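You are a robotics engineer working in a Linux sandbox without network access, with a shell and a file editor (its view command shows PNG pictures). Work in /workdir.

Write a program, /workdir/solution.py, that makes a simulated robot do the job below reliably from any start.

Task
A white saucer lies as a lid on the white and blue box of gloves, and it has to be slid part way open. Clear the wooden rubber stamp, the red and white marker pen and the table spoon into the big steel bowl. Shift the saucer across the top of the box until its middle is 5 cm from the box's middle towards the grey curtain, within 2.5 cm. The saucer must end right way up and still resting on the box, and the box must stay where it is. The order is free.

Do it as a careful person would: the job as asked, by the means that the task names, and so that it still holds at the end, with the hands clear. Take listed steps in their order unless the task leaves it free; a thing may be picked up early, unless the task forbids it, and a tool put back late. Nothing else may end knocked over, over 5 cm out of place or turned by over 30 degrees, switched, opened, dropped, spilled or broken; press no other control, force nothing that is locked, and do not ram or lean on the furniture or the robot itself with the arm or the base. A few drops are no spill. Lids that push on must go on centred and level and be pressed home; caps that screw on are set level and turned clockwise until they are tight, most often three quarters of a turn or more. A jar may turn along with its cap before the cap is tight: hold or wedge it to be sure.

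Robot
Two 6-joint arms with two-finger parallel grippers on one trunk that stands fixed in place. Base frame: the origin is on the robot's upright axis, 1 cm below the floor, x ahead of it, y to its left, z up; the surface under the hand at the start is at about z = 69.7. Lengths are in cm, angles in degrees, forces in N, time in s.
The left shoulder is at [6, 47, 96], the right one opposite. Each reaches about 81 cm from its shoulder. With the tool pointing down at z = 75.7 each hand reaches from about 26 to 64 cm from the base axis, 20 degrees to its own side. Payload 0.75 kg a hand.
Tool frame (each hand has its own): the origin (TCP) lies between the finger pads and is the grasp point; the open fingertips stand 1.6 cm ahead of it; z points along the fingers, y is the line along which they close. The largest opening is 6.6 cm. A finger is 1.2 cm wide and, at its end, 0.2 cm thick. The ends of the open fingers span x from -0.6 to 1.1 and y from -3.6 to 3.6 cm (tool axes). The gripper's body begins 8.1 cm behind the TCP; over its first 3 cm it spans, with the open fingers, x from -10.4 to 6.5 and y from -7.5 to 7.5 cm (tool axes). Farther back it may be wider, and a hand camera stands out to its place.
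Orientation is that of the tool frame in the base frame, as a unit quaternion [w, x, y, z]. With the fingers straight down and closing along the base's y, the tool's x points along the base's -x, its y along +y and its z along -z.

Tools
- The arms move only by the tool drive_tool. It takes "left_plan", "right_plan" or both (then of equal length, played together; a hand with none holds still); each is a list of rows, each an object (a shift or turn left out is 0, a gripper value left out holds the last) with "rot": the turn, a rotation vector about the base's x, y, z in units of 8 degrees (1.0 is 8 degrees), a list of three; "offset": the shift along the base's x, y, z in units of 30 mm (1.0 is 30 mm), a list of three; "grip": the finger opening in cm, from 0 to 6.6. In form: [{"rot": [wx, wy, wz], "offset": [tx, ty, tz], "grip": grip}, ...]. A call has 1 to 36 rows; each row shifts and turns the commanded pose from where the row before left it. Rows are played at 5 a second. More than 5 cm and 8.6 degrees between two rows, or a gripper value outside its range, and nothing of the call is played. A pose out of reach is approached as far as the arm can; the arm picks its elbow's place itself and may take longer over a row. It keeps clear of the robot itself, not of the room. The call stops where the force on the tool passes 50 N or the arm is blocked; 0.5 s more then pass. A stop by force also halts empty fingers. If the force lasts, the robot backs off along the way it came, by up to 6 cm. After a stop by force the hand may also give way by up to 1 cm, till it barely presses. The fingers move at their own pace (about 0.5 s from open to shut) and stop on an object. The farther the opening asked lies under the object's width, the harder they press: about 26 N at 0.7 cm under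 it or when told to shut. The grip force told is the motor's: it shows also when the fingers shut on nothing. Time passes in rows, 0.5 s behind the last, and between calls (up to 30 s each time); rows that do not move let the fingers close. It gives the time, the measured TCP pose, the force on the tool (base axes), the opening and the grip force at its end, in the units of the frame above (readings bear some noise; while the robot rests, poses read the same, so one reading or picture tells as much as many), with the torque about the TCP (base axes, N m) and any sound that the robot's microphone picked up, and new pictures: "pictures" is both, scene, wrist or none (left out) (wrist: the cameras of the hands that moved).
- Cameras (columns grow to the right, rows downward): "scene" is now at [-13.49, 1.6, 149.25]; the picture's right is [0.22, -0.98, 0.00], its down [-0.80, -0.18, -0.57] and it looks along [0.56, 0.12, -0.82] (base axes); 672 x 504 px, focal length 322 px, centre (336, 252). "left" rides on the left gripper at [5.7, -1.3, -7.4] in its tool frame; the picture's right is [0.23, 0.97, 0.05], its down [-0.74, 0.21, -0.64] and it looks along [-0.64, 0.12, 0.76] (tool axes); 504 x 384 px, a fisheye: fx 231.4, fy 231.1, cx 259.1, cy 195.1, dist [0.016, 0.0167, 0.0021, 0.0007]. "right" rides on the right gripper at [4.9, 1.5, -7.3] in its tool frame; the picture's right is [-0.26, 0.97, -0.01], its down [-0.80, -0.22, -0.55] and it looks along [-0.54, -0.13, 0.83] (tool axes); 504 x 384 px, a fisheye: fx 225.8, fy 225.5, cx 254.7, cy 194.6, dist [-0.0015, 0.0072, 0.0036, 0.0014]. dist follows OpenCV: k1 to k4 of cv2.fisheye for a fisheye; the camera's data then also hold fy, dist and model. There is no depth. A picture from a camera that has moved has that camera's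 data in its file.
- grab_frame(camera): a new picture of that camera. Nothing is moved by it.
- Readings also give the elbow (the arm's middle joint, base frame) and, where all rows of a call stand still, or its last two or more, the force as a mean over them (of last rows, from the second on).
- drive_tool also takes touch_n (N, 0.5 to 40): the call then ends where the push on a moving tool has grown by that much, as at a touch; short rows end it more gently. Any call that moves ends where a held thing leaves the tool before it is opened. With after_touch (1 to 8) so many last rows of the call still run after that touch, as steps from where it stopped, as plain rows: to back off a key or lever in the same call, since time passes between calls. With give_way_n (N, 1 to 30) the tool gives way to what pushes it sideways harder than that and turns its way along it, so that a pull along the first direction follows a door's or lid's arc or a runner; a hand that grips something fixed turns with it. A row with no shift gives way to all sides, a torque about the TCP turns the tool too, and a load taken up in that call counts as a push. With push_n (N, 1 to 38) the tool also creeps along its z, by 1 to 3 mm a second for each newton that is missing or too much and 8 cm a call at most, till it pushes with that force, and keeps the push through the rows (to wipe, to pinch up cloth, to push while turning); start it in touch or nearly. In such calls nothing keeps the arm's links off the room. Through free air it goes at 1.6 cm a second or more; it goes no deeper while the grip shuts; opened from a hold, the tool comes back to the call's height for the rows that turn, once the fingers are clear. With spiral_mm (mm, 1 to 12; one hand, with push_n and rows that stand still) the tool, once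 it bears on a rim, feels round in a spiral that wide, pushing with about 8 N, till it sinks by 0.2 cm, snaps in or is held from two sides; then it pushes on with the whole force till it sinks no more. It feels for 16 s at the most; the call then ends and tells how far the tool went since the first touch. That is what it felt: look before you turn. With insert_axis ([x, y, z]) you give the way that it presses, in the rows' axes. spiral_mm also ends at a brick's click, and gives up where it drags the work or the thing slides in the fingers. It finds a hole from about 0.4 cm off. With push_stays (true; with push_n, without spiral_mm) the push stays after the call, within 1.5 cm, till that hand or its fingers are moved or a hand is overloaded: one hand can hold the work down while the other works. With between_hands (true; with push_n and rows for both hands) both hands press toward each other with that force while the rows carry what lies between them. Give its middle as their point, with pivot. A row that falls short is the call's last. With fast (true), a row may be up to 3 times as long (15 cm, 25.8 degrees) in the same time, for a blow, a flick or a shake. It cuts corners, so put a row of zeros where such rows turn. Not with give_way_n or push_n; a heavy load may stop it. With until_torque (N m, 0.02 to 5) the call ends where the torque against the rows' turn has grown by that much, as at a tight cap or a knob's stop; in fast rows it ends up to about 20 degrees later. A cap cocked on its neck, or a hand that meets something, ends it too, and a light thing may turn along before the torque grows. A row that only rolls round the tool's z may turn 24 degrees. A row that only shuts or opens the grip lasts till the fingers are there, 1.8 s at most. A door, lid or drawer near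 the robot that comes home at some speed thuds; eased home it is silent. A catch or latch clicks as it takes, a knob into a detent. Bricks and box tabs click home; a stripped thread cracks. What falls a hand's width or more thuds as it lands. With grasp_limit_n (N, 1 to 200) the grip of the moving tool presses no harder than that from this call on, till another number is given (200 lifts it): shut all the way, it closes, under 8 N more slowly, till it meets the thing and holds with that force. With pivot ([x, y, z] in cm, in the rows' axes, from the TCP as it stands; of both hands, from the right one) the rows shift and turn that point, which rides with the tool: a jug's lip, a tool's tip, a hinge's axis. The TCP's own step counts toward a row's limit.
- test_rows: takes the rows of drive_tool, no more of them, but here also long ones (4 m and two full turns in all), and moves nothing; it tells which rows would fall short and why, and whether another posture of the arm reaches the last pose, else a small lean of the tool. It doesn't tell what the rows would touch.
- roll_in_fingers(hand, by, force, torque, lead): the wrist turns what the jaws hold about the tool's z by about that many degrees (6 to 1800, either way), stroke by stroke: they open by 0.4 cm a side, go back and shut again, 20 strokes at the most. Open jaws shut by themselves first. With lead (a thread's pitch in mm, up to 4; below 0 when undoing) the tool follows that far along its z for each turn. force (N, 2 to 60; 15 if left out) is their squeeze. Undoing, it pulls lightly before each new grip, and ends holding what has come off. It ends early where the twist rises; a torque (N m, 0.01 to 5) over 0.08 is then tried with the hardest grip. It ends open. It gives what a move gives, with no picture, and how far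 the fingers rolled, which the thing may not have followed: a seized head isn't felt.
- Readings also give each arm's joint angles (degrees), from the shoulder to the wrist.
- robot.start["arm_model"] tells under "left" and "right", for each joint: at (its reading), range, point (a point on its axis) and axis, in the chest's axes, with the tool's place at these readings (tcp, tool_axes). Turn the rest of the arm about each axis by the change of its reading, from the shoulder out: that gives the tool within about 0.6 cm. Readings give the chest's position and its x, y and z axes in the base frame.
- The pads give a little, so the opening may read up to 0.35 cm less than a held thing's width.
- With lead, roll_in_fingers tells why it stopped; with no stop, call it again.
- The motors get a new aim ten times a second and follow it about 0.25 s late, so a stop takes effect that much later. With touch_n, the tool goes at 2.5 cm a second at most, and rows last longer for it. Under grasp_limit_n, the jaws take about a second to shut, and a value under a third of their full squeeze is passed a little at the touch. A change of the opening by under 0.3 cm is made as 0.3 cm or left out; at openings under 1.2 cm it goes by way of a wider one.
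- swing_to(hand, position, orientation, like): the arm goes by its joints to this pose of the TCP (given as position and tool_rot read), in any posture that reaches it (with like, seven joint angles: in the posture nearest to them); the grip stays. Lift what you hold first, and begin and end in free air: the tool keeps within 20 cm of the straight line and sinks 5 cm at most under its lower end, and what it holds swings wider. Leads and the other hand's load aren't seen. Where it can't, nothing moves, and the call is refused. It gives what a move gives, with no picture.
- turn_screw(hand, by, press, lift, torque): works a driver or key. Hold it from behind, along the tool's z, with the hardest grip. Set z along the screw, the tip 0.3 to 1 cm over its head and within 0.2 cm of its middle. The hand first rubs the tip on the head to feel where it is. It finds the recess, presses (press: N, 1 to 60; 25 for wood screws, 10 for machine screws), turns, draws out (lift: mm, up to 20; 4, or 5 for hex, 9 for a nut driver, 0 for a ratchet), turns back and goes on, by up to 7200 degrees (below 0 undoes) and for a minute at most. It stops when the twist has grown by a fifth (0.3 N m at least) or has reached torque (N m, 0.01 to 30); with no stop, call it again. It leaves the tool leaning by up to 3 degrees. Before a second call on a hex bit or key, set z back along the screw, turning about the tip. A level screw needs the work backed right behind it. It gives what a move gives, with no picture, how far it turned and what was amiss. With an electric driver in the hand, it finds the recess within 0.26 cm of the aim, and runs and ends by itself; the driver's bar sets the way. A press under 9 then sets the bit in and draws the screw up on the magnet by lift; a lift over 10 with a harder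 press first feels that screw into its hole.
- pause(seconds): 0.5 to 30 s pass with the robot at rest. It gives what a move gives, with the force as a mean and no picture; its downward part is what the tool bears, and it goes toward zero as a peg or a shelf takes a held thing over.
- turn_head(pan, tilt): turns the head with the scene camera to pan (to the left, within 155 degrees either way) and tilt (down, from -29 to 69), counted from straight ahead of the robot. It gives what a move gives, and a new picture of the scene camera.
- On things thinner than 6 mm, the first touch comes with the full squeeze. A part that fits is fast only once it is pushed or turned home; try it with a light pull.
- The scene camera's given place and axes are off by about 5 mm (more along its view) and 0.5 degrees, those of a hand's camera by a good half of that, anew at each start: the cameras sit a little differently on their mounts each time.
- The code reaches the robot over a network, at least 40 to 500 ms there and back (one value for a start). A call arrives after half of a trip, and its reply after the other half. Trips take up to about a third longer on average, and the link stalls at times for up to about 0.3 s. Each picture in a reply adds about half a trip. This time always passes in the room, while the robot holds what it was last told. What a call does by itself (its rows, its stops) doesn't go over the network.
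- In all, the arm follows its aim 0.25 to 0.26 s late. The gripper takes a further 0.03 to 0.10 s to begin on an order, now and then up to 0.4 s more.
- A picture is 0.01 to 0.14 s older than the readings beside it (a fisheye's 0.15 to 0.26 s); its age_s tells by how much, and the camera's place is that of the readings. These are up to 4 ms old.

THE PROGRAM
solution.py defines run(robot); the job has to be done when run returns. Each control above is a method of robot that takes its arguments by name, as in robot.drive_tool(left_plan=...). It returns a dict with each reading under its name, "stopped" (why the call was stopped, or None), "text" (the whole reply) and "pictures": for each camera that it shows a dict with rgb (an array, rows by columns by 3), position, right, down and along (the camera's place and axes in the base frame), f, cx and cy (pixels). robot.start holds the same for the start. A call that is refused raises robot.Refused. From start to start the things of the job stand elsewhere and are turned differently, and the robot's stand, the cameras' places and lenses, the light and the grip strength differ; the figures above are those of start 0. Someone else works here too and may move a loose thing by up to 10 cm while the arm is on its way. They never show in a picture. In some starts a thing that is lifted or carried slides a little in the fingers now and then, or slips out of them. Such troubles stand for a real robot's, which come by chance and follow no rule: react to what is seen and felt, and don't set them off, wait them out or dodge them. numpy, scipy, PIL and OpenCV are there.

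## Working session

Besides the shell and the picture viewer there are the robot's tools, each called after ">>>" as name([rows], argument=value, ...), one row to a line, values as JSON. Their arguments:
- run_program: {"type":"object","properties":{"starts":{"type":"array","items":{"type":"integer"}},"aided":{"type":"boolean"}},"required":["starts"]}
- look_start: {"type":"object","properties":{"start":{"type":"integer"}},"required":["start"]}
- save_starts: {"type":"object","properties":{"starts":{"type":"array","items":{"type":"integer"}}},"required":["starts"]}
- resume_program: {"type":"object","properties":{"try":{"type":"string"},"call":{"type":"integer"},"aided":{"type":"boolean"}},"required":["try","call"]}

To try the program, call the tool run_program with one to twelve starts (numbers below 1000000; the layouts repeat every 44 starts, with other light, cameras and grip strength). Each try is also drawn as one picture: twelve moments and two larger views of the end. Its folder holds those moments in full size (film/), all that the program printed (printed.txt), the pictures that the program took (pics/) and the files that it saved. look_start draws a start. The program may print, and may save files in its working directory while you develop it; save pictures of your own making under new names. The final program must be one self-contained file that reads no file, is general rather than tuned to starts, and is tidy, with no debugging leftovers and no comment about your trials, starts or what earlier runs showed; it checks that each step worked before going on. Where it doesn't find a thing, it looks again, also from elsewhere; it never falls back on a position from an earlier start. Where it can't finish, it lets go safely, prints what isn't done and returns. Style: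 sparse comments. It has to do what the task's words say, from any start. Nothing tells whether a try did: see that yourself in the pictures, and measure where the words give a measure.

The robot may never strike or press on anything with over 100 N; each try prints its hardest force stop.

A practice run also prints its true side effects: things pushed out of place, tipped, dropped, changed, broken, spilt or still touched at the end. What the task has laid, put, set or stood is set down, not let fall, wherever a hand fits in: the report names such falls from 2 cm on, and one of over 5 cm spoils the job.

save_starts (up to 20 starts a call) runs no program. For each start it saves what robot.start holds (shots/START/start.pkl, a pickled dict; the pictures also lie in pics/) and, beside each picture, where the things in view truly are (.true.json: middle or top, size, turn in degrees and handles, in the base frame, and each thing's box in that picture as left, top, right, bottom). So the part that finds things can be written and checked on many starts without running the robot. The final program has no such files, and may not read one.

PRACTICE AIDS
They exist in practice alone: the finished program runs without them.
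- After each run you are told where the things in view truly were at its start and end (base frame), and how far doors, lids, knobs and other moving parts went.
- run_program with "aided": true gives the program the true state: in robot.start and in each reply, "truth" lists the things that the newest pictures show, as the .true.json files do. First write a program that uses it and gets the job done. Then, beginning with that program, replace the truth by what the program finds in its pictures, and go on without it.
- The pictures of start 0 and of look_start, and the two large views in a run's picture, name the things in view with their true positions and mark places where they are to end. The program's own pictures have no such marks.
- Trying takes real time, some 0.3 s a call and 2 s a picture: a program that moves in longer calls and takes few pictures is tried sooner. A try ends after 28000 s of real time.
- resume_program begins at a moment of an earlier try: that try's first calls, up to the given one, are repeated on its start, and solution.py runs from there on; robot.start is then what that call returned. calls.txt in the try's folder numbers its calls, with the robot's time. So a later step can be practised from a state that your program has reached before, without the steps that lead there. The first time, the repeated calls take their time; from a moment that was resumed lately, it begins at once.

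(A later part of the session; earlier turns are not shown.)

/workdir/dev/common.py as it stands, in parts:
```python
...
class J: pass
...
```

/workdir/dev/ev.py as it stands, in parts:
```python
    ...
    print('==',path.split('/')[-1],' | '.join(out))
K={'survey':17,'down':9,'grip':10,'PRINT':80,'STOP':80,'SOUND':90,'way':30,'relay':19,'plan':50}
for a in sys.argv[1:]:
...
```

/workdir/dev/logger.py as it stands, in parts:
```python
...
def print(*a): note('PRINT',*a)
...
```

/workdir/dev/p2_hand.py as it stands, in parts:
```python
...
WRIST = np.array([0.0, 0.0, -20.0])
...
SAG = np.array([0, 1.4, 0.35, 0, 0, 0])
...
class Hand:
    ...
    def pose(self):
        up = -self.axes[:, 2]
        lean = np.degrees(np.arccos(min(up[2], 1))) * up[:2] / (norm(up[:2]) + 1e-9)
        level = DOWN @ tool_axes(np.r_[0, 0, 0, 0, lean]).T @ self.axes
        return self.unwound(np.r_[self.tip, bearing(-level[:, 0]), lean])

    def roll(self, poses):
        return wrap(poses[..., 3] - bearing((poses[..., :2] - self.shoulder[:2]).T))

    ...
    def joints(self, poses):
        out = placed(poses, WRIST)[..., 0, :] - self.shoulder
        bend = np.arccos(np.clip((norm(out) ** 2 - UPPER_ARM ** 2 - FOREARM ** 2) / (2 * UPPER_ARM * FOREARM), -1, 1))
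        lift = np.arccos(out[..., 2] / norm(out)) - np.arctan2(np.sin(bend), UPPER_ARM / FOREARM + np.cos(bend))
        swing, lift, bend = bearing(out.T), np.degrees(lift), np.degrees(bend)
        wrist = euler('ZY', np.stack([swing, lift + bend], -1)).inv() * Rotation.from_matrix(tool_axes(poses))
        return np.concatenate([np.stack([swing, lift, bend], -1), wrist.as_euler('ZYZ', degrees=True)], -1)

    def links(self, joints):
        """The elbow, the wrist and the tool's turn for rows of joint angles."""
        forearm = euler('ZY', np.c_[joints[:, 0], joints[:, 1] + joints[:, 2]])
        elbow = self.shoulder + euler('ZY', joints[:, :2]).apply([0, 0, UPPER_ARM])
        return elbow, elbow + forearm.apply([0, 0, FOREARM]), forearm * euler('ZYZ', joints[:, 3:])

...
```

>>> run_program(starts=[12,13,14,15,16,17,18,19], aided=true)

```text
start 12: the program ran to its end; ended at 559 s after 305 calls; force stops 0; side effects: none; picture: runs/012_start12/film.png
truly, at the start (base frame, cm): rubber stamp middle [43.7, -16.0, 78.1], turned -4.0 degrees; mixing bowl top [33.9, 14.3, 68.1], turned -96.0 degrees; marker pen middle [51.6, -15.9, 74.8], turned 86.0 degrees; spoon middle [35.9, -14.7, 74.7], turned 86.0 degrees; saucer middle [43.8, -15.3, 74.8], turned -4.0 degrees; box of nitrile gloves middle [43.8, -15.3, 70.8], turned -4.0 degrees; mixed cracker bag middle [49.0, -39.6, 86.2], turned 150.0 degrees; mixed cracker bag middle [49.1, -36.6, 85.3], turned -96.0 degrees; mixed cracker bag middle [56.1, -34.5, 88.1], turned 2.0 degrees; mixed cracker bag middle [45.9, -30.8, 85.3], turned -114.0 degrees; mixed cracker bag middle [49.8, -31.2, 85.8], turned -175.0 degrees; mixed cracker bag middle [50.0, -36.1, 83.5], turned 148.0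 degrees; mixed cracker bag middle [43.7, -36.9, 83.2], turned -81.0 degrees; mixed cracker bag middle [53.7, -38.8, 85.1], turned 0.0 degrees; mixed cracker bag middle [57.0, -38.8, 86.2], turned 148.0 degrees; mixed cracker bag middle [55.6, -31.2, 83.7], turned 13.0 degrees
truly, at the end (base frame, cm): rubber stamp middle [35.4, 14.2, 71.8], turned -84.0 degrees; mixing bowl top [33.9, 14.3, 68.1], turned -96.0 degrees; marker pen middle [31.5, 14.6, 70.3], turned -117.0 degrees; spoon middle [33.0, 13.0, 72.4], turned -5.0 degrees; saucer middle [48.4, -15.7, 74.8], turned -9.0 degrees; box of nitrile gloves middle [43.8, -15.2, 70.8], turned -4.0 degrees; mixed cracker bag middle [49.0, -39.6, 86.2], turned 150.0 degrees; mixed cracker bag middle [43.7, -36.9, 83.2], turned -81.0 degrees; mixed cracker bag middle [49.1, -36.6, 85.3], turned -96.0 degrees; mixed cracker bag middle [45.9, -30.8, 85.3], turned -114.0 degrees; mixed cracker bag middle [47.5, -42.9, 82.0], turned -44.0 degrees; mixed cracker bag middle [49.8, -31.2, 85.8], turned -175.0 degrees; mixed cracker bag middle [46.6, -33.8, 80.8], turned -83.0 degrees; mixed cracker bag middle [53.5, -44.4, 84.5], turned 57.0 degrees; mixed cracker bag middle [53.7, -38.8, 85.1], turned 0.0 degrees; mixed cracker bag middle [56.1, -34.5, 88.1], turned 2.0 degrees
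truly, parts that move: sealer timer dial turns from -120 (shut) to 120 (open) degrees: -85.7 at the start, -85.7 to -85.7 on the way, -85.7 at the end; sealer arm turns from -22 (shut) to 0 (open) degrees: -22 at the start, -22 to -22 on the way, -22 at the end

start 13: the program ran to its end; ended at 373 s after 191 calls; force stops 0; side effects: none; picture: runs/012_start13/film.png
truly, at the start (base frame, cm): rubber stamp middle [39.2, -19.5, 80.1], turned -7.0 degrees; mixing bowl top [46.3, 5.9, 69.7], turned 5.0 degrees; marker pen middle [47.4, -19.9, 76.6], turned 83.0 degrees; spoon middle [30.3, -18.4, 76.4], turned 85.0 degrees; saucer middle [39.2, -18.9, 76.6], turned -7.0 degrees; box of nitrile gloves middle [39.2, -18.9, 72.5], turned -7.0 degrees; mixed cracker bag middle [45.7, -35.9, 87.6], turned -117.0 degrees; mixed cracker bag middle [49.8, -36.5, 88.1], turned -178.0 degrees; mixed cracker bag middle [43.2, -42.1, 85.4], turned -83.0 degrees; mixed cracker bag middle [49.1, -42.0, 87.8], turned -102.0 degrees; mixed cracker bag middle [44.9, -36.5, 82.0], turned -130.0 degrees; mixed cracker bag middle [52.9, -32.5, 85.5], turned -174.0 degrees; mixed cracker bag middle [48.6, -45.2, 88.5], turned 146.0 degrees; mixed cracker bag middle [46.3, -39.0, 82.9], turned -85.0 degrees; mixed cracker bag middle [49.7, -41.6, 85.7], turned 145.0 degrees; mixed cracker bag middle [56.3, -40.2, 90.5], turned -3.0 degrees
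truly, at the end (base frame, cm): rubber stamp middle [47.7, 7.1, 73.5], turned 87.0 degrees; mixing bowl top [45.8, 6.2, 69.7], turned 5.0 degrees; marker pen middle [45.1, 7.0, 71.5], turned 97.0 degrees; spoon middle [46.3, 5.3, 74.0], turned 169.0 degrees; saucer middle [44.0, -19.7, 76.6], turned -5.0 degrees; box of nitrile gloves middle [39.4, -19.4, 72.5], turned -5.0 degrees; mixed cracker bag middle [43.2, -42.1, 85.4], turned -83.0 degrees; mixed cracker bag middle [45.7, -35.9, 87.6], turned -117.0 degrees; mixed cracker bag middle [48.6, -45.2, 88.5], turned 146.0 degrees; mixed cracker bag middle [49.1, -42.0, 87.8], turned -102.0 degrees; mixed cracker bag middle [49.8, -36.5, 88.1], turned -178.0 degrees; mixed cracker bag middle [49.7, -41.6, 85.7], turned 145.0 degrees; mixed cracker bag middle [46.3, -39.0, 82.9], turned -85.0 degrees; mixed cracker bag middle [46.8, -48.5, 84.1], turned -47.0 degrees; mixed cracker bag middle [44.9, -36.5, 82.0], turned -130.0 degrees; mixed cracker bag middle [53.5, -44.6, 87.4], turned -3.0 degrees
truly, parts that move: sealer timer dial turns from -120 (shut) to 120 (open) degrees: -85.7 at the start, -85.7 to -85.7 on the way, -85.7 at the end; sealer arm turns from -22 (shut) to 0 (open) degrees: -22 at the start, -22 to -22 on the way, -22 at the end

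start 14: the program ran to its end; ended at 249 s after 137 calls; force stops 0; side effects: none; picture: runs/012_start14/film.png
truly, at the start (base frame, cm): rubber stamp middle [38.9, -0.2, 79.0], turned 4.0 degrees; mixing bowl top [39.0, 19.9, 68.7], turned 15.0 degrees; marker pen middle [47.1, 1.0, 75.6], turned 94.0 degrees; spoon middle [30.8, 0.0, 75.5], turned -86.0 degrees; saucer middle [38.9, 0.5, 75.6], turned 4.0 degrees; box of nitrile gloves middle [38.9, 0.5, 71.5], turned 4.0 degrees; mixed cracker bag middle [45.6, -21.8, 86.5], turned -106.0 degrees; mixed cracker bag middle [49.8, -21.7, 87.0], turned -167.0 degrees; mixed cracker bag middle [52.0, -17.2, 84.4], turned -164.0 degrees; mixed cracker bag middle [44.9, -22.5, 81.0], turned -119.0 degrees; mixed cracker bag middle [44.3, -28.4, 84.3], turned -73.0 degrees; mixed cracker bag middle [49.9, -27.2, 86.6], turned -90.0 degrees; mixed cracker bag middle [46.8, -24.7, 81.8], turned -75.0 degrees; mixed cracker bag middle [49.9, -18.1, 78.6], turned -138.0 degrees; mixed cracker bag middle [50.2, -30.4, 87.3], turned 156.0 degrees; mixed cracker bag middle [55.6, -20.9, 84.8], turned 21.0 degrees
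truly, at the end (base frame, cm): rubber stamp middle [40.4, 18.9, 72.5], turned 11.0 degrees; mixing bowl top [39.0, 19.8, 68.7], turned 15.0 degrees; marker pen middle [36.6, 20.5, 71.0], turned 94.0 degrees; spoon middle [37.4, 17.7, 73.0], turned 55.0 degrees; saucer middle [44.0, 0.9, 75.6], turned 3.0 degrees; box of nitrile gloves middle [38.9, 0.5, 71.5], turned 4.0 degrees; mixed cracker bag middle [44.3, -28.4, 84.3], turned -73.0 degrees; mixed cracker bag middle [50.2, -30.4, 87.3], turned 156.0 degrees; mixed cracker bag middle [49.9, -27.2, 86.6], turned -90.0 degrees; mixed cracker bag middle [49.0, -33.9, 83.1], turned -36.0 degrees; mixed cracker bag middle [45.6, -21.8, 86.5], turned -106.0 degrees; mixed cracker bag middle [55.3, -34.6, 85.7], turned 64.0 degrees; mixed cracker bag middle [46.8, -24.7, 81.8], turned -75.0 degrees; mixed cracker bag middle [54.8, -28.9, 86.3], turned 7.0 degrees; mixed cracker bag middle [49.8, -21.7, 87.0], turned -167.0 degrees; mixed cracker bag middle [45.5, -29.6, 78.0], turned -79.0 degrees
truly, parts that move: sealer arm turns from -22 (shut) to 0 (open) degrees: -22 at the start, -22 to -22 on the way, -22 at the end; sealer timer dial turns from -120 (shut) to 120 (open) degrees: -85.7 at the start, -85.7 to -85.7 on the way, -85.7 at the end

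start 15: the program ran to its end; ended at 450 s after 219 calls; force stops 0; side effects: sachet was pushed out of place; sachet was pushed out of place; sachet was pushed out of place; sachet was pushed out of place; sachet was pushed out of place; sachet was pushed out of place; picture: runs/012_start15/film.png
truly, at the start (base frame, cm): rubber stamp middle [53.8, -8.4, 85.2], turned -4.0 degrees; mixing bowl top [44.6, 17.7, 74.0], turned -18.0 degrees; marker pen middle [62.7, -8.0, 81.4], turned 86.0 degrees; spoon middle [45.2, -7.3, 81.3], turned -91.0 degrees; saucer middle [53.9, -7.4, 81.4], turned -4.0 degrees; box of nitrile gloves middle [53.9, -7.4, 77.0], turned -4.0 degrees; mixed cracker bag middle [47.4, -29.3, 93.1], turned -114.0 degrees; mixed cracker bag middle [51.7, -29.7, 93.7], turned -176.0 degrees; mixed cracker bag middle [46.5, -29.9, 87.2], turned -127.0 degrees; mixed cracker bag middle [44.9, -36.0, 90.8], turned -81.0 degrees; mixed cracker bag middle [54.7, -25.2, 90.8], turned -171.0 degrees; mixed cracker bag middle [51.2, -35.6, 93.3], turned -100.0 degrees; mixed cracker bag middle [48.2, -32.5, 88.1], turned -83.0 degrees; steel mixing bowl middle [44.6, 17.7, 80.1], turned -18.0 degrees; mixed cracker bag middle [51.9, -35.2, 91.1], turned 148.0 degrees; mixed cracker bag middle [50.9, -39.0, 94.1], turned 148.0 degrees
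truly, at the end (base frame, cm): rubber stamp middle [45.6, 16.3, 78.1], turned 46.0 degrees; mixing bowl top [43.9, 17.0, 74.0], turned -20.0 degrees; marker pen middle [42.7, 16.8, 75.9], turned 49.0 degrees; spoon middle [42.1, 16.6, 78.7], turned -50.0 degrees; saucer middle [59.0, -8.1, 81.4], turned -10.0 degrees; box of nitrile gloves middle [53.9, -7.4, 77.0], turned -4.0 degrees; mixed cracker bag middle [46.9, -39.3, 93.3], turned 141.0 degrees; mixed cracker bag middle [42.4, -35.9, 90.3], turned -97.0 degrees; mixed cracker bag middle [47.9, -36.7, 92.0], turned -90.0 degrees; mixed cracker bag middle [45.0, -30.6, 92.9], turned -117.0 degrees; mixed cracker bag middle [44.9, -42.5, 88.5], turned -64.0 degrees; mixed cracker bag middle [50.7, -45.7, 91.2], turned 17.0 degrees; mixed cracker bag middle [46.1, -33.7, 87.4], turned -86.0 degrees; mixed cracker bag middle [49.8, -31.4, 93.2], turned 169.0 degrees; mixed cracker bag middle [44.3, -31.1, 87.3], turned -132.0 degrees; mixed cracker bag middle [43.0, -38.5, 84.2], turned -93.0 degrees
truly, parts that move: sealer arm turns from -22 (shut) to 0 (open) degrees: -22 at the start, -22 to -22 on the way, -22 at the end; sealer timer dial turns from -120 (shut) to 120 (open) degrees: -85.7 at the start, -85.7 to -85.7 on the way, -85.7 at the end

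start 16: the program ran to its end; ended at 549 s after 278 calls; force stops 3, the hardest at 50 N; side effects: none; picture: runs/012_start16/film.png
truly, at the start (base frame, cm): rubber stamp middle [50.5, -8.1, 79.0], turned -3.0 degrees; mixing bowl top [48.4, 12.8, 68.9], turned 15.0 degrees; marker pen middle [58.5, -7.9, 75.6], turned 87.0 degrees; spoon middle [41.6, -6.9, 75.5], turned -94.0 degrees; saucer middle [50.6, -7.5, 75.6], turned -3.0 degrees; box of nitrile gloves middle [50.6, -7.5, 71.6], turned -3.0 degrees; steel mixing bowl middle [48.4, 12.8, 74.4], turned 15.0 degrees; mixed cracker bag middle [51.4, -30.2, 86.2], turned -112.0 degrees; mixed cracker bag middle [55.5, -30.4, 86.7], turned -173.0 degrees; mixed cracker bag middle [49.4, -36.4, 84.1], turned -79.0 degrees; mixed cracker bag middle [55.1, -35.8, 86.4], turned -97.0 degrees; mixed cracker bag middle [50.7, -30.8, 80.9], turned -125.0 degrees; mixed cracker bag middle [55.0, -39.0, 87.1], turned 149.0 degrees; mixed cracker bag middle [52.3, -33.1, 81.7], turned -81.0 degrees; mixed cracker bag middle [58.1, -26.4, 84.2], turned -170.0 degrees; mixed cracker bag middle [62.2, -33.6, 89.0], turned 0.0 degrees
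truly, at the end (base frame, cm): rubber stamp middle [48.8, 13.7, 72.6], turned -16.0 degrees; mixing bowl top [47.8, 13.8, 68.9], turned 11.0 degrees; marker pen middle [45.0, 14.5, 71.3], turned 60.0 degrees; spoon middle [41.6, -6.9, 75.5], turned -94.0 degrees; saucer middle [55.2, -7.8, 75.6], turned 2.0 degrees; box of nitrile gloves middle [50.6, -7.5, 71.6], turned -3.0 degrees; mixed cracker bag middle [49.4, -36.4, 84.1], turned -79.0 degrees; mixed cracker bag middle [55.0, -39.0, 87.1], turned 149.0 degrees; mixed cracker bag middle [51.4, -30.2, 86.2], turned -112.0 degrees; mixed cracker bag middle [55.1, -35.8, 86.4], turned -97.0 degrees; mixed cracker bag middle [53.5, -42.3, 82.9], turned -43.0 degrees; mixed cracker bag middle [52.3, -33.1, 81.7], turned -81.0 degrees; mixed cracker bag middle [55.5, -30.4, 86.7], turned -173.0 degrees; mixed cracker bag middle [50.7, -30.8, 80.9], turned -125.0 degrees; mixed cracker bag middle [59.5, -43.6, 85.4], turned 59.0 degrees; mixed cracker bag middle [50.4, -37.7, 78.0], turned -86.0 degrees
truly, parts that move: sealer arm turns from -22 (shut) to 0 (open) degrees: -22 at the start, -22 to -22 on the way, -22 at the end; sealer timer dial turns from -120 (shut) to 120 (open) degrees: -85.7 at the start, -85.7 to -85.7 on the way, -85.7 at the end

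start 17: the program ran to its end; ended at 286 s after 139 calls; force stops 0; side effects: none; picture: runs/012_start17/film.png
truly, at the start (base frame, cm): rubber stamp middle [32.2, -11.9, 80.1], turned 0.0 degrees; mixing bowl top [50.0, 10.0, 69.7], turned -102.0 degrees; marker pen middle [40.5, -11.1, 76.6], turned 90.0 degrees; spoon middle [23.4, -9.8, 76.4], turned -86.0 degrees; saucer middle [32.2, -11.0, 76.6], turned 0.0 degrees; box of nitrile gloves middle [32.2, -11.0, 72.5], turned 0.0 degrees; mixed cracker bag middle [47.4, -27.4, 87.6], turned -110.0 degrees; mixed cracker bag middle [51.7, -27.6, 88.2], turned -171.0 degrees; mixed cracker bag middle [45.6, -34.0, 85.4], turned -77.0 degrees; mixed cracker bag middle [51.3, -33.2, 87.7], turned -93.0 degrees; mixed cracker bag middle [46.7, -28.1, 82.1], turned -123.0 degrees; mixed cracker bag middle [51.3, -36.4, 88.6], turned 153.0 degrees; mixed cracker bag middle [54.2, -23.2, 85.6], turned -167.0 degrees; mixed cracker bag middle [48.4, -30.5, 82.9], turned -79.0 degrees; mixed cracker bag middle [58.3, -30.5, 90.7], turned 6.0 degrees; mixed cracker bag middle [57.6, -27.1, 86.0], turned 17.0 degrees
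truly, at the end (base frame, cm): rubber stamp middle [51.9, 11.3, 73.5], turned -56.0 degrees; mixing bowl top [49.8, 10.3, 69.7], turned -102.0 degrees; marker pen middle [48.7, 10.9, 71.5], turned 113.0 degrees; spoon middle [49.1, 11.0, 74.1], turned -55.0 degrees; saucer middle [37.0, -10.8, 76.6], turned -2.0 degrees; box of nitrile gloves middle [32.2, -11.0, 72.5], turned 0.0 degrees; mixed cracker bag middle [45.6, -34.0, 85.4], turned -77.0 degrees; mixed cracker bag middle [51.3, -36.4, 88.6], turned 153.0 degrees; mixed cracker bag middle [51.3, -33.2, 87.7], turned -93.0 degrees; mixed cracker bag middle [47.4, -27.4, 87.6], turned -110.0 degrees; mixed cracker bag middle [50.0, -39.9, 84.2], turned -41.0 degrees; mixed cracker bag middle [48.4, -30.5, 82.9], turned -79.0 degrees; mixed cracker bag middle [51.7, -27.6, 88.2], turned -171.0 degrees; mixed cracker bag middle [56.3, -41.1, 86.9], turned 60.0 degrees; mixed cracker bag middle [46.7, -28.1, 82.1], turned -123.0 degrees; mixed cracker bag middle [56.1, -35.3, 87.5], turned 2.0 degrees
truly, parts that move: sealer arm turns from -22 (shut) to 0 (open) degrees: -22 at the start, -22 to -22 on the way, -22 at the end; sealer timer dial turns from -120 (shut) to 120 (open) degrees: -85.7 at the start, -85.7 to -85.7 on the way, -85.7 at the end

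start 18: the program ran to its end; ended at 263 s after 127 calls; force stops 0; side effects: none; picture: runs/012_start18/film.png
truly, at the start (base frame, cm): rubber stamp middle [39.4, 0.3, 76.3], turned 4.0 degrees; mixing bowl top [44.7, 22.8, 66.4], turned 22.0 degrees; marker pen middle [47.2, 1.6, 72.9], turned 95.0 degrees; spoon middle [30.9, -0.1, 72.9], turned -82.0 degrees; saucer middle [39.4, 0.9, 72.9], turned 5.0 degrees; box of nitrile gloves middle [39.4, 0.9, 69.1], turned 5.0 degrees; steel mixing bowl middle [44.7, 22.8, 71.8], turned 22.0 degrees; mixed cracker bag middle [52.6, -16.6, 83.3], turned -105.0 degrees; mixed cracker bag middle [56.6, -16.4, 83.9], turned -166.0 degrees; mixed cracker bag middle [51.4, -22.9, 81.3], turned -72.0 degrees; mixed cracker bag middle [52.0, -17.3, 78.1], turned -118.0 degrees; mixed cracker bag middle [56.7, -21.7, 83.4], turned -88.0 degrees; mixed cracker bag middle [58.6, -12.0, 81.4], turned -162.0 degrees; mixed cracker bag middle [53.8, -19.3, 78.9], turned -74.0 degrees; mixed cracker bag middle [57.0, -24.7, 84.2], turned 158.0 degrees; mixed cracker bag middle [62.2, -15.4, 81.8], turned 22.0 degrees
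truly, at the end (base frame, cm): rubber stamp middle [46.0, 22.0, 70.0], turned -12.0 degrees; mixing bowl top [44.8, 22.7, 66.4], turned 22.0 degrees; marker pen middle [41.9, 23.8, 68.7], turned 100.0 degrees; spoon middle [44.8, 24.9, 70.9], turned -37.0 degrees; saucer middle [44.4, 1.5, 72.9], turned 3.0 degrees; box of nitrile gloves middle [39.4, 0.9, 69.1], turned 5.0 degrees; mixed cracker bag middle [51.4, -22.9, 81.3], turned -72.0 degrees; mixed cracker bag middle [57.0, -24.7, 84.2], turned 158.0 degrees; mixed cracker bag middle [56.7, -21.7, 83.4], turned -88.0 degrees; mixed cracker bag middle [56.1, -28.1, 80.1], turned -35.0 degrees
truly, parts that move: sealer arm turns from -22 (shut) to 0 (open) degrees: -22 at the start, -22 to -22 on the way, -22 at the end; sealer timer dial turns from -120 (shut) to 120 (open) degrees: -85.7 at the start, -85.7 to -85.7 on the way, -85.7 at the end

start 19: the program ran to its end; ended at 464 s after 229 calls; force stops 0; side effects: none; picture: runs/012_start19/film.png
truly, at the start (base frame, cm): rubber stamp middle [47.4, -6.7, 77.7], turned -4.0 degrees; mixing bowl top [42.3, 16.8, 67.7], turned -7.0 degrees; marker pen middle [55.4, -6.7, 74.3], turned 86.0 degrees; spoon middle [38.9, -6.4, 74.2], turned -96.0 degrees; saucer middle [47.4, -6.1, 74.3], turned -4.0 degrees; box of nitrile gloves middle [47.4, -6.1, 70.4], turned -4.0 degrees; mixed cracker bag middle [43.8, -23.6, 84.9], turned -114.0 degrees; mixed cracker bag middle [47.8, -24.0, 85.4], turned -175.0 degrees; mixed cracker bag middle [47.1, -29.4, 84.9], turned -96.0 degrees; mixed cracker bag middle [47.0, -32.4, 85.9], turned 150.0 degrees; mixed cracker bag middle [41.7, -29.7, 82.8], turned -81.0 degrees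; mixed cracker bag middle [44.6, -26.5, 80.4], turned -82.0 degrees; mixed cracker bag middle [43.1, -24.2, 79.6], turned -127.0 degrees; mixed cracker bag middle [50.6, -20.0, 82.9], turned -171.0 degrees; mixed cracker bag middle [55.6, -26.5, 87.0], turned -7.0 degrees; mixed cracker bag middle [51.6, -31.6, 84.7], turned -1.0 degrees
truly, at the end (base frame, cm): rubber stamp middle [44.9, 17.2, 71.3], turned -64.0 degrees; mixing bowl top [42.3, 16.8, 67.7], turned -6.0 degrees; marker pen middle [42.1, 17.6, 69.4], turned -67.0 degrees; spoon middle [40.6, 16.0, 72.0], turned -15.0 degrees; saucer middle [52.1, -6.3, 74.3], turned -2.0 degrees; box of nitrile gloves middle [47.5, -6.3, 70.4], turned -4.0 degrees; mixed cracker bag middle [47.0, -32.4, 85.9], turned 150.0 degrees; mixed cracker bag middle [41.7, -29.7, 82.8], turned -81.0 degrees; mixed cracker bag middle [47.1, -29.4, 84.9], turned -96.0 degrees; mixed cracker bag middle [45.5, -35.7, 81.7], turned -44.0 degrees; mixed cracker bag middle [51.5, -37.2, 84.2], turned 57.0 degrees; mixed cracker bag middle [43.8, -23.6, 84.9], turned -114.0 degrees; mixed cracker bag middle [51.6, -31.6, 84.7], turned -1.0 degrees; mixed cracker bag middle [47.8, -24.0, 85.4], turned -175.0 degrees; mixed cracker bag middle [44.6, -26.5, 80.4], turned -82.0 degrees; mixed cracker bag middle [42.6, -31.0, 76.7], turned -87.0 degrees
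truly, parts that move: sealer arm turns from -22 (shut) to 0 (open) degrees: -22 at the start, -22 to -22 on the way, -22 at the end; sealer timer dial turns from -120 (shut) to 120 (open) degrees: -85.7 at the start, -85.7 to -85.7 on the way, -85.7 at the end
```

```bash
cd /workdir/dev; sed -i "s/K={'survey':17,/K={/; s/'STOP':80/'STOP':100/" ev.py; python3 ev.py '012_start1[2569]'; python3 ev.py '012_start1[3478]' | tr '|' '\n' | grep -E "==|\*|PRINT|STOP" | tr '\n' '|'
```

```text
== 012_start12 TRUE 0.98 67.8 | 15 plan stamp r [0. 99.8 -0. 0. ] 2.50 | 26 grip 2.54  | 28 relay [28.29 -7.41  | 37 plan stamp l [0. -36.4 0.4 1.2] 0.05 | 53 grip 2.57  | 70 plan marker r [3.3 35.3 2.3 -3.3] 4.37 | 94 down -0.3 | 95 grip 1.75  | 97 relay [28.79 -5.5 6 | 106 plan marker l [3.4 -25.8 2.2 -0.5] 1.79 | 122 down -0.0 | 123 grip 1.65  | 124 STOP stopped in row 6 (left hand): the held thing left the tool; the commanded pose is now the measu | 124 PRINT marker: it slipped out of the fingers | 128 plan marker l [2.9 -35.4 2.9 -0.1] 1.54 | 146 down -0.3 | 147 grip 1.55  | 161 *marker [0.3,0.6,-1.8] t20 | 167 plan spoon r [-4.1 31.7 -0.6 0.3] 2.73 | 181 down -0.2 | 182 grip 0.89  | 184 relay [27.43 -7.2 6 | 193 plan spoon l [-3.4 -21.1 0.6 -0.7] 0.94 | 210 *spoon [0.0,0.1,0.0] t17 | 212 down -0.1 | 213 grip 0.86  | 214 *spoon [-0.9,0.4,0.0] t14 | 214 STOP stopped in row 6 (left hand): the held thing left the tool; the commanded pose is now the measu | 214 PRINT spoon: it slipped out of the fingers | 218 plan spoon l [-1. -18.4 -9.4 -2.6] 3.13 | 227 down 1.36 | 227 PRINT spoon: the fingers met something on the way down | 231 plan spoon l [-1. 68.6 -9.9 -2.8] 3.11 | 244 down 1.03 | 244 PRINT spoon: the fingers met something on the way down | 248 plan spoon l [-1. 68.6 -9.9 -2.8] 3.11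 | 265 down 0.25 | 266 grip 0.66  | 277 *spoon [-0.8,1.1,-0.9] t10 | 283 way [5.06 -0.18] | 305 way [0.19 0.15] | 305 PRINT not cleared: [] saucer True
== 012_start15 TRUE 1.08 73.6 | 18 plan stamp r [0. -171.5 10.9 5.8] 3.35 | 29 grip 2.85  | 31 relay [31.55 -4.53  | 41 plan stamp l [0. -176.7 0. -0. ] 0.00 | 50 grip 2.94  | 67 plan marker r [-3.6 48.4 -13.5 18.7] 13.19 | 70 PRINT marker: the arm does not get there | 72 PRINT marker: the arm does not get there | 73 plan marker r [-3.4 54.1 -14.2 18.8] 13.14 | 89 down -0.1 | 90 grip 1.63  | 92 relay [33.47 -3.66  | 101 plan marker l [-2.1 -156. 4.4 -1.3] 0.69 | 112 down 0.12 | 113 grip 1.62  | 122 *bowl [-0.6,-0.7,0.0] t0 | 124 *marker [0.8,0.4,-1.4] t29 | 130 plan spoon r [-3.1 29.7 5.3 -0.3] 2.87 | 144 down -0.2 | 145 grip 0.92  | 147 relay [31.03 -4.51  | 156 plan spoon l [-2.5 9.6 0.1 -0. ] 0.00 | 158 PRINT spoon: it is no longer there | 161 plan spoon l [-2.5 45.9 0.1 -0. ] 0.00 | 178 down 0.13 | 179 grip 0.87  | 190 *marker [0.6,-0.1,-0.2] t38 | 190 *spoon [0.3,0.7,-0.5] t20 | 191 *spoon [0.1,0.3,-0.1] t13 | 196 way [4.94 0. ] | 219 way [-0.52 0.4 ] | 219 PRINT not cleared: [] saucer True
== 012_start16 TRUE 0.99 68.5 | 18 plan stamp r [0. -176.9 2.1 1.2] 2.54 | 27 grip 2.61  | 29 relay [30.57 -4.76  | 41 plan stamp l [0. -16.5 0. 0. ] 0.00 | 54 grip 2.65  | 71 plan marker r [-2.7 -80.7 -17. 6.5] 6.72 | 83 down 0.13 | 84 grip 1.52  | 86 relay [31.14 -2.33  | 95 plan marker l [-0.9 109.6 3.2 -0.9] 0.19 | 115 down 0.09 | 116 grip 1.44  | 125 *bowl [-0.5,1.0,0.0] t0 | 127 *marker [0.6,-0.2,-0.7] t58 | 128 *marker [1.1,-0.5,-0.8] t123 | 133 plan spoon l [-3.8 -173.2 6.8 1.4] 0.91 | 149 down 2.34 | 149 PRINT spoon: the fingers met something on the way down | 153 plan spoon l [-3.7 -129.6 7. 1.5] 0.91 | 169 down 3.15 | 169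 PRINT spoon: the fingers met something on the way down | 173 plan spoon l [-3.7 180. 7. 1.3] 0.91 | 185 STOP stopped in row 2 (left hand): the force on the tool passed its limit at 50 N (the readings are  | 185 PRINT spoon: the arm was stopped | 189 plan spoon l [-3.6 100.8 6.7 1.3] 0.87 | 198 STOP stopped in row 2 (left hand): the force on the tool passed its limit at 50 N (the readings are  | 198 PRINT spoon: the arm was stopped | 202 plan spoon l [-3.7 164.6 7.3 1.1] 0.92 | 221 down 2.88 | 221 PRINT spoon: the fingers met something on the way down | 225 plan spoon l [-3.7 180. 7. 1.3] 0.91 | 238 down 4.04 | 238 PRINT spoon: the fingers met something on the way down | 242 plan spoon l [-3.7 180. 7. 1.3] 0.91 | 251 STOP stopped in row 2 (left hand): the force on the tool passed its limit at 50 N (the readings are  | 251 PRINT spoon: the arm was stopped | 255 way [5.06 -0.56] | 278 way [0.19 -0.3 ] | 278 PRINT not cleared: ['spoon'] saucer True
== 012_start19 TRUE 0.98 67.3 | 18 plan stamp r [0. 105.6 0. 0. ] 2.50 | 27 grip 2.53  | 29 relay [28.93 -4.23  | 38 plan stamp l [0. -105.8 0. -0. ] 0.00 | 51 grip 2.57  | 68 plan marker r [-1.8 -13.7 -4. 9.5] 9.56 | 85 down -0.0 | 86 grip 1.45  | 88 relay [28.85 -5.22  | 100 plan marker l [-0.1 84.5 -2. -0.4] 0.07 | 112 down 1.22 | 112 PRINT marker: the fingers met something on the way down | 116 plan marker l [-0. 14.4 -2. -0.6] 0.07 | 130 down -0.0 | 131 grip 1.45  | 145 *marker [0.6,0.0,-0.5] t40 | 146 *stamp [0.6,0.6,0.0] t0 | 146 *marker [3.9,1.0,-1.5] t168 | 151 plan spoon l [-4.7 57. -1.9 -2.4] 1.02 | 162 down 0.95 | 163 grip 0.00  | 163 PRINT spoon: the fingers closed on nothing | 167 plan spoon l [-4.4 10.8 -2.2 -3. ] 0.94 | 188 down -0.1 | 189 grip 0.88  | 200 *spoon [0.0,1.2,-0.9] t16 | 206 way [5.46 -0.17] | 229 way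 [0.26 -0.1 ] | 229 PRINT not cleared: [] saucer True
== 012_start13 TRUE 1.02 69.3 | 87 *spoon [1.0,4.5,2.5] t54 | 96 *marker [-0.3,-0.3,-0.6] t18 | 96 *spoon [0.0,-0.5,-0.7] t30 | 97 *spoon [-0.1,-0.2,-0.1] t17 | 130 *marker [1.1,-0.3,-0.5] t42 | 131 *marker [0.6,-0.1,-0.1] t38 | 163 *stamp [0.5,0.8,0.0] t0 | 163 *spoon [0.8,0.5,-0.7] t9 | 191 PRINT not cleared: [] saucer True|== 012_start14 TRUE 1.01 68.4 | 76 *marker [0.8,0.2,-0.8] t65 | 108 *spoon [-0.1,-0.7,-0.3] t28 | 137 PRINT not cleared: [] saucer True|== 012_start17 TRUE 1.02 69.3 | 41 *stamp [0.1,-0.4,-0.9] t0 | 73 *marker [1.3,-0.3,-1.5] t40 | 139 PRINT not cleared: [] saucer True|== 012_start18 TRUE 0.97 66.0 | 69 *marker [1.2,-0.1,-1.3] t30 | 98 *spoon [-0.9,0.7,-0.5] t17 | 127 PRINT not cleared: [] saucer True|
```

```bash
cd /workdir/dev; python3 tl.py 012_start16 133 150 m | grep -v " moved" | cut -c1-130; python3 tl.py 012_start16 181 185 m | cut -c1-130; ls ../runs/012_start16/film
```

```text
133 plan spoon l [  -3.8 -173.2    6.8    1.4] 0.91
134   mv l 25 [ 15.2 -43.1 -21.4] -> [42.04, -0.64, 88.38] F [-17.8, 22.5, -2.4] o 6.59 
135 far <spoon 40.8,-8.2 z74.8 y-98 s0.60 m0.88>
136   mv l 9 [-0.6 -2.9 -8.3] -> [41.34, -3.54, 80.08] F [-19.0, 25.8, 1.5] o 6.59 
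137 near <spoon 40.9,-8.1 z74.8 y-98 s0.61 m0.86> [41.32 -4.02 78.53]
138   mv l 2 [0 0 0] -> [41.28, -3.48, 79.57] F [7.2, -10.4, 1.7] o 2.18 
139   mv l 2 [ 0.4 -0.2 -0.1] -> [41.43, -3.97, 79.92] F [-15.6, 21.0, 2.7] o 2.18 
140   mv l 2 [-0.1  0.7 -1.1] -> [41.2, -3.35, 78.5] F [4.2, -6.3, 0.4] o 2.18 
141   mv l 2 [ 0.3 -0.4  1.4] -> [41.44, -3.68, 80.09] F [-17.9, 23.8, 1.1] o 2.18 
142   mv l 2 [-0.2  0.1 -1.2] -> [41.38, -3.61, 79.03] F [5.5, -8.7, 2.3] o 2.18 
143   mv l 2 [ 0.1 -0.5 -0.2] -> [41.62, -3.77, 78.87] F [-16.5, 24.2, 3.2] o 2.18 
144   mv l 2 [-0.3  0.2 -0.6] -> [41.51, -3.84, 78.72] F [-4.1, 6.4, 4.7] o 2.18 
145   mv l 2 [-0.2  0.3 -0.9] -> [41.38, -3.76, 78.56] F [-0.8, 2.5, 7.1] o 2.18 
146   mv l 1 [ 0.2 -0.4  0.5] -> [41.43, -4.02, 78.69] F [0.1, 0.0, 5.9] o 2.18 
147   mv l 15 [ 0.1 -0.4 -3.6] -> [41.41, -3.98, 78.55] F [10.7, -14.3, 0.4] o 2.18 T
148   mv l 3 [-0.2 -0.1 -1.4] -> [41.63, -4.35, 79.13] F [-9.1, 14.1, 8.0] o 2.18 
148 lower 3.62 -0.59 [-9.1, 14.1, 8.0]
149   mv l 1 [ 0.4 -0.3  2. ] -> [41.53, -4.19, 78.76] F [10.9, -13.9, -1.3] o 2.18 
149 eased -0.21 [10.9, -13.9, -1.3]
149 down 2.34 [ 0.12 -0.25  2.34] [  41.41   -4.46   74.87 -278.     -0.47    6.96]
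149 PRINT spoon: the fingers met something on the way down
150   mv l 8 [ 0.   0.2 10.7] -> [41.56, -4.15, 87.97] F [-0.4, 1.6, -7.4] o 2.18 
181   mv l 4 [ 0.3 -0.8  3.3] -> [41.81, -4.29, 80.9] F [18.1, -24.3, -4.3] o 2.22 
181 moved [ 0.33 -0.56  1.54  0.22 -0.79  1.39]
182   mv l 4 [-0.7  1.3 -4.7] -> [41.2, -3.35, 78.79] F [-18.5, 26.0, 1.7] o 2.22 
182 moved [-0.32  0.44 -0.59 -0.18  0.53 -0.83]
183   mv l 2 [ 0.4 -1.2  0.1] -> [41.79, -4.38, 79.33] F [-20.5, 28.7, 5.8] o 2.22 
183 moved [ 0.31 -0.53  1.04  0.22 -0.84  1.79]
184   mv l 3 [-0.5  1.  -1.6] -> [41.39, -3.58, 78.01] F [1.8, -1.6, 5.8] o 2.22 
184 moved [-0.12  0.33 -0.3  -0.18 -0.   -0.38]
185   mv l 2 [ 0.2 -0.7  0.8] -> [41.74, -4.3, 79.68] F [11.3, -16.1, 0.4] o 2.22 T
185 STOP stopped in row 2 (left hand): the force on the tool passed its limit at 50 N (the readings are from after the stop); the 
185 PRINT spoon: the arm was stopped
00_0s.png
01_32s.png
02_60s.png
03_95s.png
04_136s.png
05_193s.png
06_234s.png
07_298s.png
08_389s.png
09_474s.png
10_504s.png
11_549s.png
```

View /workdir/runs/012_start16/film.png

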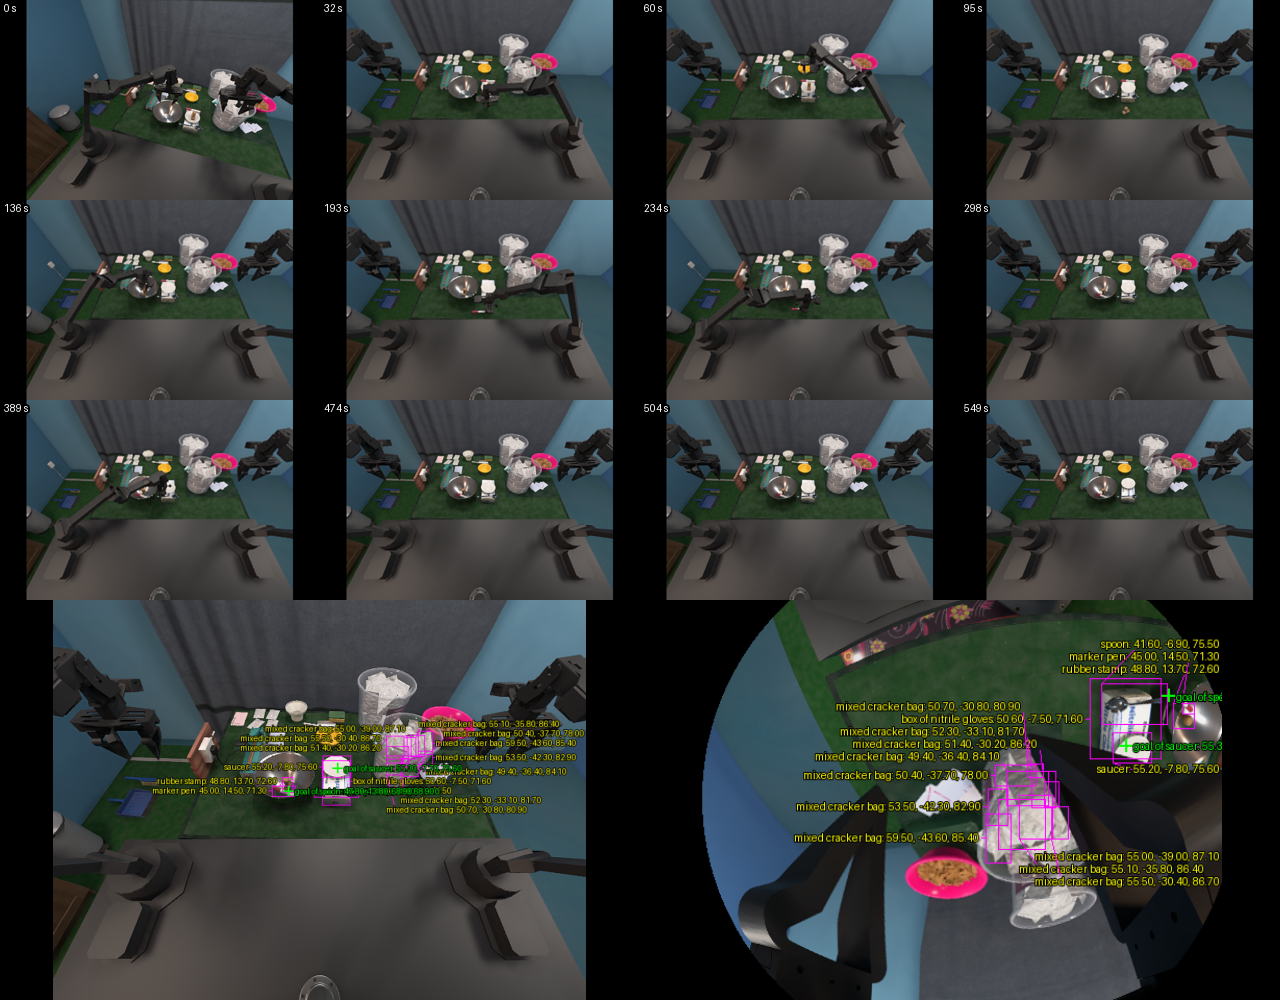

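```bash
cd /workdir/dev; cat t7.py | head -40; cat > t14.py <<'E'
from cue import *
np.set_printoptions(precision=2,suppress=True,linewidth=200)
def moves(path):
    L=pickle.load(open(path+'/log.pkl','rb'))
    j=J();j.reply=L[0][2];H={k:Hand(j,k) for k in('left','right')};n=0
    for name,k,r in L:
        if name=='note': continue
        if name!='start': n+=1
        if name=='drive_tool':
            s='left' if 'left_plan' in k else 'right';h=H[s];q0=h.joints(h.pose[None])[0];t0=j.reply['clock']
            _,w,t=h.links(q0[None]-SAG);p=w[0]-t[0].apply(WRIST);t=t[0]
            for row in k[s+'_plan']:
                p=p+3*np.array(row.get('offset',[0,0,0]));t=Rotation.from_rotvec(8*np.array(row.get('rot',[0,0,0])),degrees=True)*t
            j.reply=dict(r,**{s+'_position':p,s+'_tool_rot':np.roll(t.as_quat(),1)});qc=h.joints(h.pose[None])[0]+SAG
            j.reply=r;q1=h.joints(h.pose[None])[0]
            yield n,s,q0,qc-q0,q1-q0,r,k,r['clock']-t0
if __name__=='__main__':
    for n,s,q0,dc,dm,r,k,dt in moves(glob.glob('/workdir/runs/'+sys.argv[1])[0]):
        if int(sys.argv[2])<=n<=int(sys.argv[3]): print(n,s[0],q0[:3],'cmd',dc[:5],'got',dm[:5],'dt%.1f'%dt,len(k[s+'_plan']))
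E
python3 t14.py 012_start16 136 149; python3 t14.py 012_start16 178 185
```

```text
exec(open('p1_vision.py').read());exec(open('p2_hand.py').read())
from common import *
import sys
np.set_printoptions(precision=2,suppress=True,linewidth=200)
L=[l for l in pickle.load(open('../runs/'+sys.argv[1]+'/log.pkl','rb')) if l[0]!='note']
j=J();j.reply=L[0][2];H={k:Hand(j,k) for k in('left','right')}
side=sys.argv[2];h=H[side];lo,hi=int(sys.argv[3]),int(sys.argv[4])
cmd=None
def tojoints(p,R):
    jj=j.reply;q=R.as_quat();j.reply={side+'_position':p,side+'_tool_rot':np.roll(q,1)};o=h.joints(h.pose);j.reply=jj;return o
for n,(name,k,r) in enumerate(L):
    if name!='drive_tool':continue
    if cmd is None:
        _,w,t=h.links((h.joints(h.pose)-SAG)[None]);cmd=[(w-t.apply(WRIST))[0],t[0]]
    q0=h.joints(h.pose);j.reply=r;q1=h.joints(h.pose)
    if side+'_plan' in k:
        tr=[tojoints(*cmd)[1]]
        for row in k[side+'_plan']:
            cmd=[cmd[0]+3*np.array(row.get('offset',[0,0,0])),Rotation.from_rotvec(8*np.array(row.get('rot',[0,0,0.])),degrees=True)*cmd[1]];tr.append(tojoints(*cmd)[1])
        if lo<=n<=hi: print(n,'q',q1[[1,2,4]],'dq',(q1-q0)[[1,2,4]],'lead',(tojoints(*cmd)+SAG-q1)[[1,2,4]],r[side+'_contact_force'],np.diff(tr)[-10:].round(1))
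    if r['stopped']: cmd=None
136 l [-51.29  64.05  28.26] cmd [-2.56 11.94 -7.51  1.3  -3.92] got [-2.62 12.78 -9.27  1.29 -2.92] dt2.7 9
138 l [-53.91  76.83  18.99] cmd [-0.  0. -0.  0.  0.] got [-0.04  0.31  0.35  0.08 -0.41] dt1.8 2
139 l [-53.95  77.13  19.34] cmd [ 0.37  0.52 -0.64 -0.61 -0.78] got [-0.04  0.49 -1.56 -0.37  0.  ] dt1.0 2
140 l [-53.99  77.62  17.78] cmd [ 0.17 -0.03  1.92  0.35 -0.22] got [ 0.14  0.03  2.57  0.08 -1.2 ] dt1.0 2
141 l [-53.85  77.65  20.34] cmd [ 0.03  0.27 -3.08 -0.1   1.87] got [-0.02 -0.04 -2.93  0.08  2.29] dt1.0 2
142 l [-53.87  77.61  17.41] cmd [ 0.04 -0.04  2.32 -0.29 -1.93] got [ 0.1   0.27  1.51 -0.37 -1.69] dt1.0 2
143 l [-53.76  77.88  18.92] cmd [-0.36  1.19 -1.9   0.56 -0.23] got [ 0.    0.37 -0.39  0.28 -0.64] dt1.0 2
144 l [-53.76  78.25  18.53] cmd [-0.13  0.76 -0.49 -0.02  0.96] got [-0.12  0.52 -0.77  0.    0.47] dt1.1 2
145 l [-53.88  78.77  17.76] cmd [-0.01  0.22  1.19 -0.03 -0.41] got [-0.12  0.02  0.24  0.21  0.1 ] dt1.1 2
146 l [-54.    78.78  18.  ] cmd [-0.    0.1  -1.08 -0.25 -0.22] got [-0.05  0.14 -0.48 -0.19 -0.25] dt1.1 1
147 l [-54.04  78.92  17.52] cmd [-0.1   3.47  0.07 -0.28 -4.22] got [ 0.   -0.17  0.6   0.   -0.43] dt1.1 15
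148 l [-54.04  78.76  18.12] cmd [-0.13  1.74 -0.78 -0.1  -0.45] got [-0.03  0.06 -1.16 -0.02  0.05] dt1.2 3
149 l [-54.07  78.82  16.96] cmd [ 0.1  -1.22 -1.27  0.07  0.93] got [-0.05  0.08  0.49  0.2  -0.1 ] dt0.8 1
178 l [-53.83  76.41  19.96] cmd [-0.  0. -0.  0.  0.] got [-0.06  1.51 -0.98  0.04  0.41] dt1.6 2
179 l [-53.89  77.91  18.98] cmd [ 0.41  0.55 -1.86 -0.7   0.28] got [ 0.15  0.67 -4.13 -0.48  1.96] dt1.0 2
180 l [-53.74  78.59  14.85] cmd [ 0.02 -1.23  3.24  0.4  -2.3 ] got [ 0.02  0.07  4.31  0.42 -3.16] dt1.4 2
181 l [-53.72  78.65  19.15] cmd [-0.03 -1.38 -3.21 -0.6   2.22] got [-0.   -0.11 -5.01 -0.47  2.98] dt1.6 4
182 l [-53.73  78.55  14.14] cmd [-0.01  3.1   2.38  0.47 -0.78] got [-0.02 -0.4   4.65  0.23 -1.68] dt1.4 4
183 l [-53.75  78.15  18.79] cmd [-0.27  1.38 -2.57 -0.36 -1.65] got [ 0.02  0.75 -2.3  -0.48 -1.37] dt1.1 2
184 l [-53.73  78.9   16.49] cmd [-0.07  0.42  1.86  0.69  0.8 ] got [-0.06  0.21  1.92  0.63  0.12] dt1.2 3
185 l [-53.78  79.1   18.41] cmd [-0.02  0.53 -2.44 -0.52  0.34] got [-0.08 -0.44 -2.17 -0.16  0.62] dt1.3 2
```

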